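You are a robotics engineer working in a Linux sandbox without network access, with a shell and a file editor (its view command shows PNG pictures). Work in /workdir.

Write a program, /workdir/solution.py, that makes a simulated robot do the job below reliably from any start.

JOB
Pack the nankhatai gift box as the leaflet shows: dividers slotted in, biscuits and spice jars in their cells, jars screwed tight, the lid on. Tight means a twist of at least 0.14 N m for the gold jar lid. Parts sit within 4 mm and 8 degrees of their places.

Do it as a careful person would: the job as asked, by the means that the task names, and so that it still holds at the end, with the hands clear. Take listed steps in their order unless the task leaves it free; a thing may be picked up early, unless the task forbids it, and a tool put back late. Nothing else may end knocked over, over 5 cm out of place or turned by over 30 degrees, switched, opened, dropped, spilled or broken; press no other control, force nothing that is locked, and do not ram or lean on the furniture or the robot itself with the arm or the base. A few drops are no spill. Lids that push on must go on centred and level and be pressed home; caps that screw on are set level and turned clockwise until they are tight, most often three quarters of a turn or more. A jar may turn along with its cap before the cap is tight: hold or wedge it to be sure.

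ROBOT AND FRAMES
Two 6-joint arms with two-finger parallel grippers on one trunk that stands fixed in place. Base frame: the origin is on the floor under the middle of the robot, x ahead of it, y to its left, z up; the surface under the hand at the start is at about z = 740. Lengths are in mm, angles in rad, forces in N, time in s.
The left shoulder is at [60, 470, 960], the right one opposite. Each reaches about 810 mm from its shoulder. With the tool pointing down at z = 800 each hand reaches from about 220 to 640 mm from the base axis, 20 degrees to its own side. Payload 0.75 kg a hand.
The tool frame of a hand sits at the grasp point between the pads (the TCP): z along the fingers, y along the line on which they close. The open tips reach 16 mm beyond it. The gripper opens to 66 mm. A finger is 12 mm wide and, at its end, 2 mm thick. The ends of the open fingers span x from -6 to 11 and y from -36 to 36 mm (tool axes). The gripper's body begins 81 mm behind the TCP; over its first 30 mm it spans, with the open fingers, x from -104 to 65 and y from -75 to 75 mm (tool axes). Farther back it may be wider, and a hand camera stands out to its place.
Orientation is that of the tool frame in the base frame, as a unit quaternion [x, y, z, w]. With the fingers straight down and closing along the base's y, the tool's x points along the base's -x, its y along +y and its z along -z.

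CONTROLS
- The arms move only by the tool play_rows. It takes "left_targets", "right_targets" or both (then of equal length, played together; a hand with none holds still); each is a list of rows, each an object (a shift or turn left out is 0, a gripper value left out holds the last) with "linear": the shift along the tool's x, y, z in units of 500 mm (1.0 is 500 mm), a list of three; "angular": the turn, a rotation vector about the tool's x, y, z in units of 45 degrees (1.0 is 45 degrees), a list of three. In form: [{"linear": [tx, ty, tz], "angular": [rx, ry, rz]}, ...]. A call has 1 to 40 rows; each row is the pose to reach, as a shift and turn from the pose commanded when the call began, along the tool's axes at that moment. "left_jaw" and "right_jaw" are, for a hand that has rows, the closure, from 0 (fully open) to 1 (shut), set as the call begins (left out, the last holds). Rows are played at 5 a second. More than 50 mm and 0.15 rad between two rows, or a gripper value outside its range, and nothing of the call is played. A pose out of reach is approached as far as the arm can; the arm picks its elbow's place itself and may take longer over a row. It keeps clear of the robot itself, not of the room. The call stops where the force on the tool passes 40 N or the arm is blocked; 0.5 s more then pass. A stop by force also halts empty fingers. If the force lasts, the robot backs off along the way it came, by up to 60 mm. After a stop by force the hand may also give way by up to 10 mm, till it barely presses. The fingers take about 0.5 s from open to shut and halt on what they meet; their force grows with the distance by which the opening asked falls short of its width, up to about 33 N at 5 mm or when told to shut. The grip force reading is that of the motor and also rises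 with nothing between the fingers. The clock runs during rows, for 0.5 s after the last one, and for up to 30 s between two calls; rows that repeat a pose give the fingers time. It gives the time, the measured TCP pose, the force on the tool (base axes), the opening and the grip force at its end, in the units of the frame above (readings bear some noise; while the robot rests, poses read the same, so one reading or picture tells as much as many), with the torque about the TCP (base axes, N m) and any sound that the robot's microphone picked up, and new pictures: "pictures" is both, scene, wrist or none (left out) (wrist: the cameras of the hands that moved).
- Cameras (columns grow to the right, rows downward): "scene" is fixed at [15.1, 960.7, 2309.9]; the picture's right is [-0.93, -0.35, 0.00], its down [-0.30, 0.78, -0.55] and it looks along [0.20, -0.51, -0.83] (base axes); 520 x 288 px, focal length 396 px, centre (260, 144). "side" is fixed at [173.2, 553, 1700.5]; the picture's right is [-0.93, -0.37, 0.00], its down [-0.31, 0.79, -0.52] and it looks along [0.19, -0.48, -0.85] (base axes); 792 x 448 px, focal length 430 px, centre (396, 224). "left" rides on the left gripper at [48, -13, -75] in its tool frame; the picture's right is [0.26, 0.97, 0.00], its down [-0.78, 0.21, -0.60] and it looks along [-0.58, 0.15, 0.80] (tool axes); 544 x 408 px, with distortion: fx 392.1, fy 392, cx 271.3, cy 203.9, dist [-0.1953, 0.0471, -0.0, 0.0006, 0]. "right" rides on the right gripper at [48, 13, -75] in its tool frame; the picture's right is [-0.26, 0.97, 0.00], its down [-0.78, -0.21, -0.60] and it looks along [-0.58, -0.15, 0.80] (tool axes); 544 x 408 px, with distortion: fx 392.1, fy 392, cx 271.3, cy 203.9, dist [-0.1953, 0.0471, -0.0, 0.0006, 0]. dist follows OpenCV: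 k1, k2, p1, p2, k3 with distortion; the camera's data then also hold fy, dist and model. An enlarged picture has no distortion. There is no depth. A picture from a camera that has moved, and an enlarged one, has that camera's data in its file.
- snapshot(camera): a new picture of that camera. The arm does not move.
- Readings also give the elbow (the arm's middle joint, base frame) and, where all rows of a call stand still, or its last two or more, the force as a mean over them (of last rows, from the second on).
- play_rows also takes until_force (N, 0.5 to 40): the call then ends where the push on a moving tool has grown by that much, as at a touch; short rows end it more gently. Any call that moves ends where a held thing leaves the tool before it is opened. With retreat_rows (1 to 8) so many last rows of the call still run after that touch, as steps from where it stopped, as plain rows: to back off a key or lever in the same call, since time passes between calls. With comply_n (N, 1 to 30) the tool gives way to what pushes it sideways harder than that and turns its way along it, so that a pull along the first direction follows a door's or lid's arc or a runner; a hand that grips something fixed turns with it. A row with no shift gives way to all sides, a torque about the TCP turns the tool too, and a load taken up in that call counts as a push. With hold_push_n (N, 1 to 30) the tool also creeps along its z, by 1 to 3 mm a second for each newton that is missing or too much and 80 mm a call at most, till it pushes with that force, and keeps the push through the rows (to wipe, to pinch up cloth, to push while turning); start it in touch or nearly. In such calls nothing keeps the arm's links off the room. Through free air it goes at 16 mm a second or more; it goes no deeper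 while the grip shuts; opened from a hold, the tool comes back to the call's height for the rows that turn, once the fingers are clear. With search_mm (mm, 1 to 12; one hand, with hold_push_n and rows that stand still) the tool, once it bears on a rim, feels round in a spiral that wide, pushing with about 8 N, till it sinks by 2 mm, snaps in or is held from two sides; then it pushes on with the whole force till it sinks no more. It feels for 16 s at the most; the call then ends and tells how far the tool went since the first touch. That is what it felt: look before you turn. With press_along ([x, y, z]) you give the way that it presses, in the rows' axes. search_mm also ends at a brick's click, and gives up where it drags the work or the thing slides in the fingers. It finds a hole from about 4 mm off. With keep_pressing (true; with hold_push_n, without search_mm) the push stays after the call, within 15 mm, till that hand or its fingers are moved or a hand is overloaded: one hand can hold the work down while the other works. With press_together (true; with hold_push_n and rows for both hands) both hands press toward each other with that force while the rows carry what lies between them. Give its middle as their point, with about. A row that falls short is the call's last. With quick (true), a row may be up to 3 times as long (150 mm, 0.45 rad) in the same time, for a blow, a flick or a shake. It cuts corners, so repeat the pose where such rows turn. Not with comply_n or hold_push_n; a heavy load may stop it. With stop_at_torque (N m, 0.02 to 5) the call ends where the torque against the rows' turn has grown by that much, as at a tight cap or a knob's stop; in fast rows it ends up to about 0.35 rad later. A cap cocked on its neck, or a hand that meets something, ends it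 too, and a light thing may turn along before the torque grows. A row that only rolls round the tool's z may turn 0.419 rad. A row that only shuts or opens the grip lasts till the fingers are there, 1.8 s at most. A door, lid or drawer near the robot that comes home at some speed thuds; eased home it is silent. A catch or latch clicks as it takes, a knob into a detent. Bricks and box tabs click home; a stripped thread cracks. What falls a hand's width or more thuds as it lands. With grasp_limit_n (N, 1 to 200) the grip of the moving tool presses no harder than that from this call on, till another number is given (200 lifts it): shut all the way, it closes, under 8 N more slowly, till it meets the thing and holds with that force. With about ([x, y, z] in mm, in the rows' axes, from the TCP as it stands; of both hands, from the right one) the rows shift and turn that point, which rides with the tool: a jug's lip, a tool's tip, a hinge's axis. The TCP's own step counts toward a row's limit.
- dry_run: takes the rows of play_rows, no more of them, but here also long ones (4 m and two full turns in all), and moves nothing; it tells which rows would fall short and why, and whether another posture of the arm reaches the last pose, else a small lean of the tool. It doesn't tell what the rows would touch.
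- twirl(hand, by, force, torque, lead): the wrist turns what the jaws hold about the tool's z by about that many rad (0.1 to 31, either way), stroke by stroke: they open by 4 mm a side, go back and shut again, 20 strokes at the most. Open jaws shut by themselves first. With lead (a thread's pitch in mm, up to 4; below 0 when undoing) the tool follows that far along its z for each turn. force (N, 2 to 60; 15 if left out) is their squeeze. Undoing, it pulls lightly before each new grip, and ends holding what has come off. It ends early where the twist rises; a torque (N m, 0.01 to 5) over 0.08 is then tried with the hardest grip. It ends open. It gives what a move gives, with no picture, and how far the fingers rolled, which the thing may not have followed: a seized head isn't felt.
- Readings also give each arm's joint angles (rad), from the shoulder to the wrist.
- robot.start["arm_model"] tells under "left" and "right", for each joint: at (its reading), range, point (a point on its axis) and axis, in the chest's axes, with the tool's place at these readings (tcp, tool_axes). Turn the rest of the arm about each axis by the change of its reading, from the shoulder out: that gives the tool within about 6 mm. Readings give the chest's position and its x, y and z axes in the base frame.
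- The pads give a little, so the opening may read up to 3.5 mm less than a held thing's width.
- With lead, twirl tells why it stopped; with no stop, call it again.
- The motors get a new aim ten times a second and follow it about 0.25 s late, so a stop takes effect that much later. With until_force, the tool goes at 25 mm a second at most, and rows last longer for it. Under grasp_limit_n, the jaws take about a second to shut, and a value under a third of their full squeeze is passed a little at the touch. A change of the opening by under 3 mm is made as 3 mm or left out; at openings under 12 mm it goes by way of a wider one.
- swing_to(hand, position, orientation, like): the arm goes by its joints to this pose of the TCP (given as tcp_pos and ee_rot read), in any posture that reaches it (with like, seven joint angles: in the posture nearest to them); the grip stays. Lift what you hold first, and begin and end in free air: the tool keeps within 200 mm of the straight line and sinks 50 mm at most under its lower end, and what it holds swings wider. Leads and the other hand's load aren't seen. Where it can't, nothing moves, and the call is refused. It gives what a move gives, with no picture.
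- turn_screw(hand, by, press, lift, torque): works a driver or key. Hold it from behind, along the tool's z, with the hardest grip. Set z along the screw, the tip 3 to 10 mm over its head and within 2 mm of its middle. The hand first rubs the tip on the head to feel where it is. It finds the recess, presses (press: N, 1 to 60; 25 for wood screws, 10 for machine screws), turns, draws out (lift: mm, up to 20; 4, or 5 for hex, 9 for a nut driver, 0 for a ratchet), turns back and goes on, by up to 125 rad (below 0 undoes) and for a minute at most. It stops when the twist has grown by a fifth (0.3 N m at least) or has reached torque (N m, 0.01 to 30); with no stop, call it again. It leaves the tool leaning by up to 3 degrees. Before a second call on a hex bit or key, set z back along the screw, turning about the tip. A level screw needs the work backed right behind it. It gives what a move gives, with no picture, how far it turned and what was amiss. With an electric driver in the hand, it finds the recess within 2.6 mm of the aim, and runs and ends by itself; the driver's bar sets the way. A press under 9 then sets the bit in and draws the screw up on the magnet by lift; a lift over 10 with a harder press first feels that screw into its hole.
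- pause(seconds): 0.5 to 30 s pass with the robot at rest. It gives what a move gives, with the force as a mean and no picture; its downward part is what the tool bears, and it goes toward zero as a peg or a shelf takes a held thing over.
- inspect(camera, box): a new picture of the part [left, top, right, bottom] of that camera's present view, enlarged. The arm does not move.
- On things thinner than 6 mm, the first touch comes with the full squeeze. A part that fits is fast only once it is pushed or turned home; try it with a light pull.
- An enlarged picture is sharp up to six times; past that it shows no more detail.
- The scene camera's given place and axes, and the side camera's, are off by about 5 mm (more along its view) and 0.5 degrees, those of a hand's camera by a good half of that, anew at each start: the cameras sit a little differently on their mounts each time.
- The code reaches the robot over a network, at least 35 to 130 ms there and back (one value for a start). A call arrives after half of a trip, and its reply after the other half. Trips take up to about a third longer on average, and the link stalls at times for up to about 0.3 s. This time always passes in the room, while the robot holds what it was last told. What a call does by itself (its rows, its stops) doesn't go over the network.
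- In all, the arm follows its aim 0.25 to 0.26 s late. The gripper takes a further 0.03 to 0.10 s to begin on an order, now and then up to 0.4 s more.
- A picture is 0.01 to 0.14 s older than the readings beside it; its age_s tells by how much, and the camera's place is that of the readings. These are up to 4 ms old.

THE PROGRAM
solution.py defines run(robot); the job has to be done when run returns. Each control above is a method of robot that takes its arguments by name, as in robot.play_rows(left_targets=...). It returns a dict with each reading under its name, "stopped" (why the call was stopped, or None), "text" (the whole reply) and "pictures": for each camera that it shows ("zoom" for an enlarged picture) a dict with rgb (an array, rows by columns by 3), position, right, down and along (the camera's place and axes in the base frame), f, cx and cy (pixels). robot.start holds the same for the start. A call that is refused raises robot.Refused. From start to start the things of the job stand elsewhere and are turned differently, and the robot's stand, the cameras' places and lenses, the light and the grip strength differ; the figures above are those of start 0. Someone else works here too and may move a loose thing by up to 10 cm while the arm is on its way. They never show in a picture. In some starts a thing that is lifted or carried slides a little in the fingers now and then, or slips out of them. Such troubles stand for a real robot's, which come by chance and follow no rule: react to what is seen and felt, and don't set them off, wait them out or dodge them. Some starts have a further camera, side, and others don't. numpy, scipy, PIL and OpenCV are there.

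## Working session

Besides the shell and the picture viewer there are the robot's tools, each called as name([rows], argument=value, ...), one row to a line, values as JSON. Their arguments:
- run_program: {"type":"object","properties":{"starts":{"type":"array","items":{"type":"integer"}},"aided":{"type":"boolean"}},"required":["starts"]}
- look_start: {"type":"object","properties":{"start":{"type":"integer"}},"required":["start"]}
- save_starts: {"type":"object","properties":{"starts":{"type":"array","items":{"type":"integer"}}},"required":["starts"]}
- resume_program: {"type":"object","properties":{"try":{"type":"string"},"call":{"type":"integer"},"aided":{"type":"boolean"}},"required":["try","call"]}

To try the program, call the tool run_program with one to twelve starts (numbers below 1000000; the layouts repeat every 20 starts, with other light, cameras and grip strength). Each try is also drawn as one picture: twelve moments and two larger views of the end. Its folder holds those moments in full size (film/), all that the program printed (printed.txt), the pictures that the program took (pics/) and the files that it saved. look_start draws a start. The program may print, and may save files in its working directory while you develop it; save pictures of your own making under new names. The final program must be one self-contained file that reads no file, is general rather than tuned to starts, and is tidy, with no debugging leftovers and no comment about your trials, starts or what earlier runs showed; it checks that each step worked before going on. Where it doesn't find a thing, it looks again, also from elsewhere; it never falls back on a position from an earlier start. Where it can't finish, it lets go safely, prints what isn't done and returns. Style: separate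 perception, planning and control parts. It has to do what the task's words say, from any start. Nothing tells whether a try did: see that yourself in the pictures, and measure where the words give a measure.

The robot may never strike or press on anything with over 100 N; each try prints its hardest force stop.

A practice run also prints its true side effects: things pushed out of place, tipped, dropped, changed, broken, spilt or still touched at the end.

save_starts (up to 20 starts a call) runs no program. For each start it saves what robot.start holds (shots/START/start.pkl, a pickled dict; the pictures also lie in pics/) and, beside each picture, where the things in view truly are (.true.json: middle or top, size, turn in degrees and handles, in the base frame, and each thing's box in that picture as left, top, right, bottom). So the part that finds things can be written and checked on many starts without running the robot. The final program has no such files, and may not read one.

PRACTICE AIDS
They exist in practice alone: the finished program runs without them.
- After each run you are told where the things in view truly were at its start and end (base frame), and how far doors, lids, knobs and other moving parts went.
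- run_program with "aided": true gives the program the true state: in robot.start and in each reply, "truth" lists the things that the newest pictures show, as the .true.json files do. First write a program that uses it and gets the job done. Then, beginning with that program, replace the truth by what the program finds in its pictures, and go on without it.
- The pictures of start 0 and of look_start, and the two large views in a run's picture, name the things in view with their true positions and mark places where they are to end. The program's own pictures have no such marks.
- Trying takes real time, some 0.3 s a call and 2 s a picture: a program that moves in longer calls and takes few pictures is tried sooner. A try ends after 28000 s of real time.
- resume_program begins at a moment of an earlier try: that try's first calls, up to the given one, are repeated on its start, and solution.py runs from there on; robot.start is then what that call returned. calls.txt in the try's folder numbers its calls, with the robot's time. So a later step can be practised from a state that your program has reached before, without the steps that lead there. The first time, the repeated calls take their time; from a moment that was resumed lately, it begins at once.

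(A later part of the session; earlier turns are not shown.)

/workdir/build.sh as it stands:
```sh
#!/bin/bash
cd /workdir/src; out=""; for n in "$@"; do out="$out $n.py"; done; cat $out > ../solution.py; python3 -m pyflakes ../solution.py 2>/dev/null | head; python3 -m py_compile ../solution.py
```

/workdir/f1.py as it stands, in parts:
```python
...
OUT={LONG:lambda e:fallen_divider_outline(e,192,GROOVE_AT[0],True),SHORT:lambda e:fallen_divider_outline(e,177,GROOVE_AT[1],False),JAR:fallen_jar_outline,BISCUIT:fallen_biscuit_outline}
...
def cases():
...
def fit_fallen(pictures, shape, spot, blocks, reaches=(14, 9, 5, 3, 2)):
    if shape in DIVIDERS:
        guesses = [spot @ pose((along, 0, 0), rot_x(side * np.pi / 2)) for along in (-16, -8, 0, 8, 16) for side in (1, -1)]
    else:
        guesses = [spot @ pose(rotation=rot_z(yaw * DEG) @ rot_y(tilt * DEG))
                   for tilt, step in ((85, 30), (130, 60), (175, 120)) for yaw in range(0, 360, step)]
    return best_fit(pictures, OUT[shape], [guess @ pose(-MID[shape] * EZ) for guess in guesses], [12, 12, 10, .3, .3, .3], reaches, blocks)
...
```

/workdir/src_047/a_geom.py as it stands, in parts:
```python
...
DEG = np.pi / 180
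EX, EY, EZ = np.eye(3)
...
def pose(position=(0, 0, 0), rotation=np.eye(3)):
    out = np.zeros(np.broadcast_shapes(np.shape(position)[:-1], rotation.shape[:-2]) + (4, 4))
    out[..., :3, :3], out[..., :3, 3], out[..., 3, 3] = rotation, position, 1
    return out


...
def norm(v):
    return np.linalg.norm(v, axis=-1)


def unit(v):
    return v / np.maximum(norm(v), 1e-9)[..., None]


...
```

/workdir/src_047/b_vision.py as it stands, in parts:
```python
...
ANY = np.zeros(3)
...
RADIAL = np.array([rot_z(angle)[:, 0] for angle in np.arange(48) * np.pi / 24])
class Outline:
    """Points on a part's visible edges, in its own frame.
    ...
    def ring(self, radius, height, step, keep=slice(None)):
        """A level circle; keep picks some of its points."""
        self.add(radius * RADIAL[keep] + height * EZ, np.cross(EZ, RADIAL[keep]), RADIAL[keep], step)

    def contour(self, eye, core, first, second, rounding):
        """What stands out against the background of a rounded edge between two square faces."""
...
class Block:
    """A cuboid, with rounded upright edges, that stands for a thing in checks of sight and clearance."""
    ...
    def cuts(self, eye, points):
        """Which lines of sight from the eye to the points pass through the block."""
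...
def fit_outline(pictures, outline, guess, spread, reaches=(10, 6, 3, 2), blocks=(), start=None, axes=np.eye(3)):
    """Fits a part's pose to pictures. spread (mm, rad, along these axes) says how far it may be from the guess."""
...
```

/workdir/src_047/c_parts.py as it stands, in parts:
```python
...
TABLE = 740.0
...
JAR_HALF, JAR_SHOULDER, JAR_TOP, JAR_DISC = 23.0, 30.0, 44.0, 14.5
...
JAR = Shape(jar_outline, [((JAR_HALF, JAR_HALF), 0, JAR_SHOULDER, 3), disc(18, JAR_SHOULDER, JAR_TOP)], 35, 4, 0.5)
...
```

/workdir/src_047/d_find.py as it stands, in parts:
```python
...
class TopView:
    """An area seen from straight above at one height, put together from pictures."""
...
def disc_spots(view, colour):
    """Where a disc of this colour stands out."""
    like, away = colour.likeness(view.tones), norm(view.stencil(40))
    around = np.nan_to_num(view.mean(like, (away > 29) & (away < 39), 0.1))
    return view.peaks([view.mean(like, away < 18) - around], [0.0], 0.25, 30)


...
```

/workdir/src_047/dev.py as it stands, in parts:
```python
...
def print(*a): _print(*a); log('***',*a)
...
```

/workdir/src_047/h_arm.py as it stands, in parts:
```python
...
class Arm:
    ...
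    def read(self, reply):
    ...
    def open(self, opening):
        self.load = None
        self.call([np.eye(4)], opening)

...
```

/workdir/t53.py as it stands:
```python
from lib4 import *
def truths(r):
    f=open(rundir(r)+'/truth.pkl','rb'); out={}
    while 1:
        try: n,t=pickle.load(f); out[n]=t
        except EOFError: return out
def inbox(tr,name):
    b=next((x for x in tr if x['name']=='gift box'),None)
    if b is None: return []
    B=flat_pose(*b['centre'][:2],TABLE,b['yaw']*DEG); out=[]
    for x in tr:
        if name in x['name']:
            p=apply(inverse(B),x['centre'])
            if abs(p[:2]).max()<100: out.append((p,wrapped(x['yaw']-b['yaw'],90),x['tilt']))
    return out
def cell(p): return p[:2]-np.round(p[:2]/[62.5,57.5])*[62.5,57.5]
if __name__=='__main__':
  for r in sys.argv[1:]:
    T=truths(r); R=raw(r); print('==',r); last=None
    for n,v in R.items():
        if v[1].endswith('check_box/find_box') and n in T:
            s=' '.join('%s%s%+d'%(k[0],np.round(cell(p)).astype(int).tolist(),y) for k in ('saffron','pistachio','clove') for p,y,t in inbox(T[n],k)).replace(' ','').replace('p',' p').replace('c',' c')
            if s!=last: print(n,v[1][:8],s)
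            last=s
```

View /workdir/v/o.png

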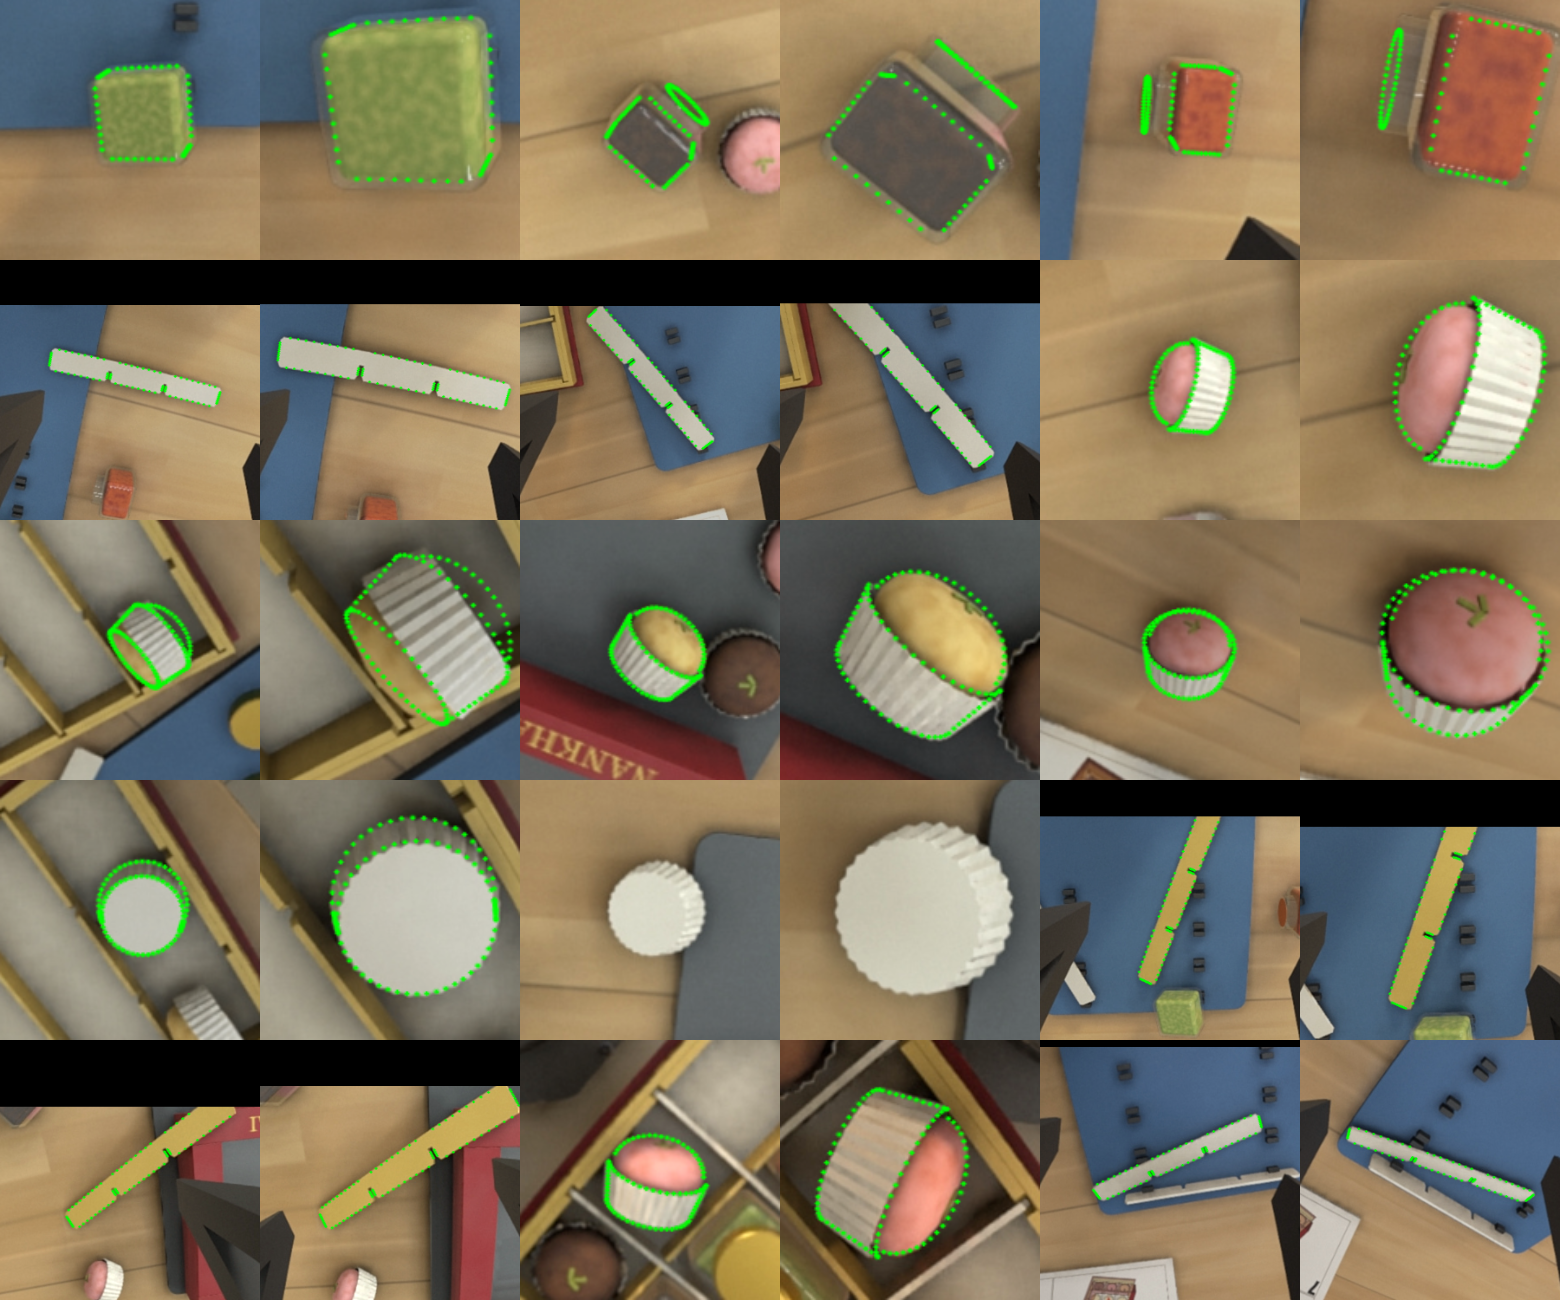

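```bash
cd /workdir; cat > t84.py <<'EOF'
from t53 import *
exec(open('f1.py').read())
C=cases(); pickle.dump(None,open('/dev/null','wb'))
def mk(half,bot,top,rnd,ring):
    def f(eye):
        out = Outline()
        h, middle = np.array([half, half, (top-bot)/2]) - rnd, (top+bot)/2 * EZ
        for first, second in itertools.combinations(np.vstack([np.eye(3), -np.eye(3)]), 2):
            if first @ second == 0:
                cr=np.cross(first, second)
                along = np.outer(np.linspace(-0.85, 0.85, 9), cr)
                if abs(unit(eye)@cr)<0.8: out.contour(eye, middle + h * (first + second + along), first, second, rnd)
        hidden = Block(pose(middle), h + rnd).cuts(eye, JAR_DISC * RADIAL + JAR_TOP * EZ)
        if ring and abs(eye[2]-JAR_TOP)>0.15*norm(eye): out.ring(JAR_DISC, JAR_TOP, ANY, ~hidden&(np.arange(48)%2==0))
        return out
    return f
for n0,kind,c,tilt,far,near,sc in C[:3]:
    s=disc_spots(TopView(far,TABLE+28),kind.colour); s=min(s,key=lambda s:norm(s[:3,3]-c))
    OUT[JAR]=mk(20.6,2,28,2.5,1); f0=fit_fallen(far,JAR,s,[]); print(kind.name,f0.matched,f0.seen,np.arccos(f0.pose[2,2])/DEG)
    for prm in [(20.6,2,28,2.5,1),(20.6,2,28,2.5,0),(20.6,3.5,28,2.5,0),(20.6,2,29.5,2.5,0),(20.6,1,28,2.5,0),(21.2,2,28,2.5,0),(20,2,28,2.5,0),(20.6,2,28,1.5,0),(20.6,2,28,4,0)]:
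        print(prm,[ '%d/%d'%(f.matched,f.seen) for f in [fit_outline(P,mk(*prm),f0.pose,[5,5,5,.2,.2,.2],(8,5,3,2)) for P in (far,near,near[:1],near[1:2],near[2:3],near[3:])]])
EOF
python3 t84.py
```

```text
pistachio jar 141 155 162.26822062905063
(20.6, 2, 28, 2.5, 1) ['142/159', '151/202', '36/36', '60/63', '34/36', '56/63']
(20.6, 2, 28, 2.5, 0) ['129/144', '137/180', '36/36', '49/54', '34/36', '49/54']
(20.6, 3.5, 28, 2.5, 0) ['114/144', '122/180', '36/36', '42/54', '34/36', '46/54']
(20.6, 2, 29.5, 2.5, 0) ['127/144', '170/198', '36/36', '54/54', '34/36', '53/54']
(20.6, 1, 28, 2.5, 0) ['128/144', '153/180', '36/36', '54/54', '34/36', '54/54']
(21.2, 2, 28, 2.5, 0) ['108/126', '137/180', '36/36', '44/54', '34/36', '49/54']
(20, 2, 28, 2.5, 0) ['112/144', '114/180', '36/36', '53/54', '34/36', '54/54']
(20.6, 2, 28, 1.5, 0) ['127/144', '149/180', '36/36', '53/54', '33/36', '52/54']
(20.6, 2, 28, 4, 0) ['95/126', '117/180', '36/36', '49/54', '34/36', '47/54']
clove jar 94 132 99.79137089644378
(20.6, 2, 28, 2.5, 1) ['92/132', '167/246', '39/60', '50/78', '39/60', '60/78']
(20.6, 2, 28, 2.5, 0) ['83/108', '121/180', '31/36', '42/54', '29/36', '28/36']
(20.6, 3.5, 28, 2.5, 0) ['80/108', '112/198', '25/36', '39/54', '31/36', '28/36']
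(20.6, 2, 29.5, 2.5, 0) ['83/108', '145/180', '35/36', '39/54', '30/36', '28/36']
(20.6, 1, 28, 2.5, 0) ['83/108', '145/180', '35/36', '39/54', '48/54', '28/36']
(21.2, 2, 28, 2.5, 0) ['80/108', '101/180', '34/36', '36/54', '32/36', '28/36']
(20, 2, 28, 2.5, 0) ['84/108', '119/198', '33/36', '40/54', '30/36', '31/36']
(20.6, 2, 28, 1.5, 0) ['80/108', '118/180', '35/36', '41/54', '29/36', '28/36']
(20.6, 2, 28, 4, 0) ['82/108', '128/198', '34/36', '37/54', '29/36', '30/36']
saffron jar 153 198 89.53902547456072
(20.6, 2, 28, 2.5, 1) ['154/198', '156/225', '36/36', '43/54', '59/78', '47/52']
(20.6, 2, 28, 2.5, 0) ['104/126', '130/180', '36/36', '43/54', '44/54', '36/36']
(20.6, 3.5, 28, 2.5, 0) ['92/126', '115/180', '36/36', '34/54', '38/54', '36/36']
(20.6, 2, 29.5, 2.5, 0) ['108/126', '139/180', '36/36', '54/54', '44/54', '36/36']
(20.6, 1, 28, 2.5, 0) ['110/126', '139/180', '36/36', '53/54', '44/54', '36/36']
(21.2, 2, 28, 2.5, 0) ['97/126', '102/180', '36/36', '40/54', '42/54', '36/36']
(20, 2, 28, 2.5, 0) ['98/126', '106/180', '36/36', '50/54', '44/54', '36/36']
(20.6, 2, 28, 1.5, 0) ['104/126', '124/180', '36/36', '42/54', '44/54', '36/36']
(20.6, 2, 28, 4, 0) ['93/126', '115/180', '36/36', '45/54', '41/54', '36/36']
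```

```bash
cd /workdir; ls; wc -l src/*.py; cat b.sh; cat sub.py
```

```text
__pycache__
b.sh
build.sh
cases.pkl
crop.py
crops.py
e.py
e1.py
e10.py
e11.py
e2.py
e3.py
e4.py
e5.py
err.pkl
ev.py
f1.py
fit1.pkl
fit2.pkl
kin.py
kin_test.py
lean.pkl
lg.sh
lib0.py
lib1.py
lib2.py
lib3.py
lib4.py
mont.py
pics
run.txt
runs
shots
show.py
show_truth.py
show_truth2.py
solution.py
src
src_031
src_037
src_038
src_040
src_047
start0
sub.py
t1.py
t10.py
t11.py
t12.py
t13.py
t14.py
t15.py
t2.py
t20.py
t21.py
t22.py
t23.py
t24.py
t25.py
t26.py
t27.py
t28.py
t29.py
t3.py
t30.py
t31.py
t32.py
t33.py
t34.py
t35.py
t36.py
t37.py
t38.py
t4.py
t40.py
t41.py
t42.py
t43.py
t44.py
t45.py
t46.py
t47.py
t48.py
t49.py
t5.py
t50.py
t51.py
t52.py
t53.py
t54.py
t55.py
t56.py
t57.py
t58.py
t59.py
t6.py
t60.py
t61.py
t62.py
t63.py
t64.py
t65.py
t66.py
t67.py
t68.py
t69.py
t7.py
t70.py
t71.py
t72.py
t73.py
t74.py
t75.py
t76.py
t77.py
t78.py
t79.py
t8.py
t80.py
t81.py
t82.py
t83.py
t84.py
t9.py
truth_all.pkl
v
views.py
vis0.py
x1.sh
x2.sh
x3.sh
xa.py
   168 src/a_geom.py
   218 src/b_vision.py
   281 src/c_parts.py
   215 src/d_find.py
   113 src/dev.py
    75 src/e_calib.py
   263 src/f_scene.py
   353 src/g_plan.py
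   163 src/h_arm.py
   478 src/i_job.py
  2327 total
#!/bin/bash
# ./b.sh [run call [limit [extra.py]]]: development build;  ./b.sh final
cd /workdir
if [ "$1" = final ]; then ./build.sh a_geom b_vision c_parts d_find e_calib f_scene g_plan h_arm i_job; exit; fi
./build.sh a_geom b_vision c_parts d_find e_calib f_scene g_plan h_arm i_job dev
[ -n "$1" ] && sed -i "s/^RESUME=None/RESUME=('$1',$2)/" solution.py
[ -n "$3" ] && sed -i "s/^LIMIT=999/LIMIT=$3/" solution.py
[ -n "$4" ] && cat $4 >> solution.py
exit 0
import os; os.chdir('/workdir')
def sub(f,a,b,n=1):
    f='src/'+[x for x in os.listdir('src') if x.startswith(f) and x.endswith('.py')][0]
    s=open(f).read(); assert s.count(a)>=1,(f,a); assert n==0 or s.count(a)==1,('many',f,a); open(f,'w').write(s.replace(a,b))
def between(f,a,b,new):
    f='src/'+[x for x in os.listdir('src') if x.startswith(f) and x.endswith('.py')][0]
    s=open(f).read(); i=s.index(a); j=s.index(b,i) if b else len(s); open(f,'w').write(s[:i]+new+s[j:])
```

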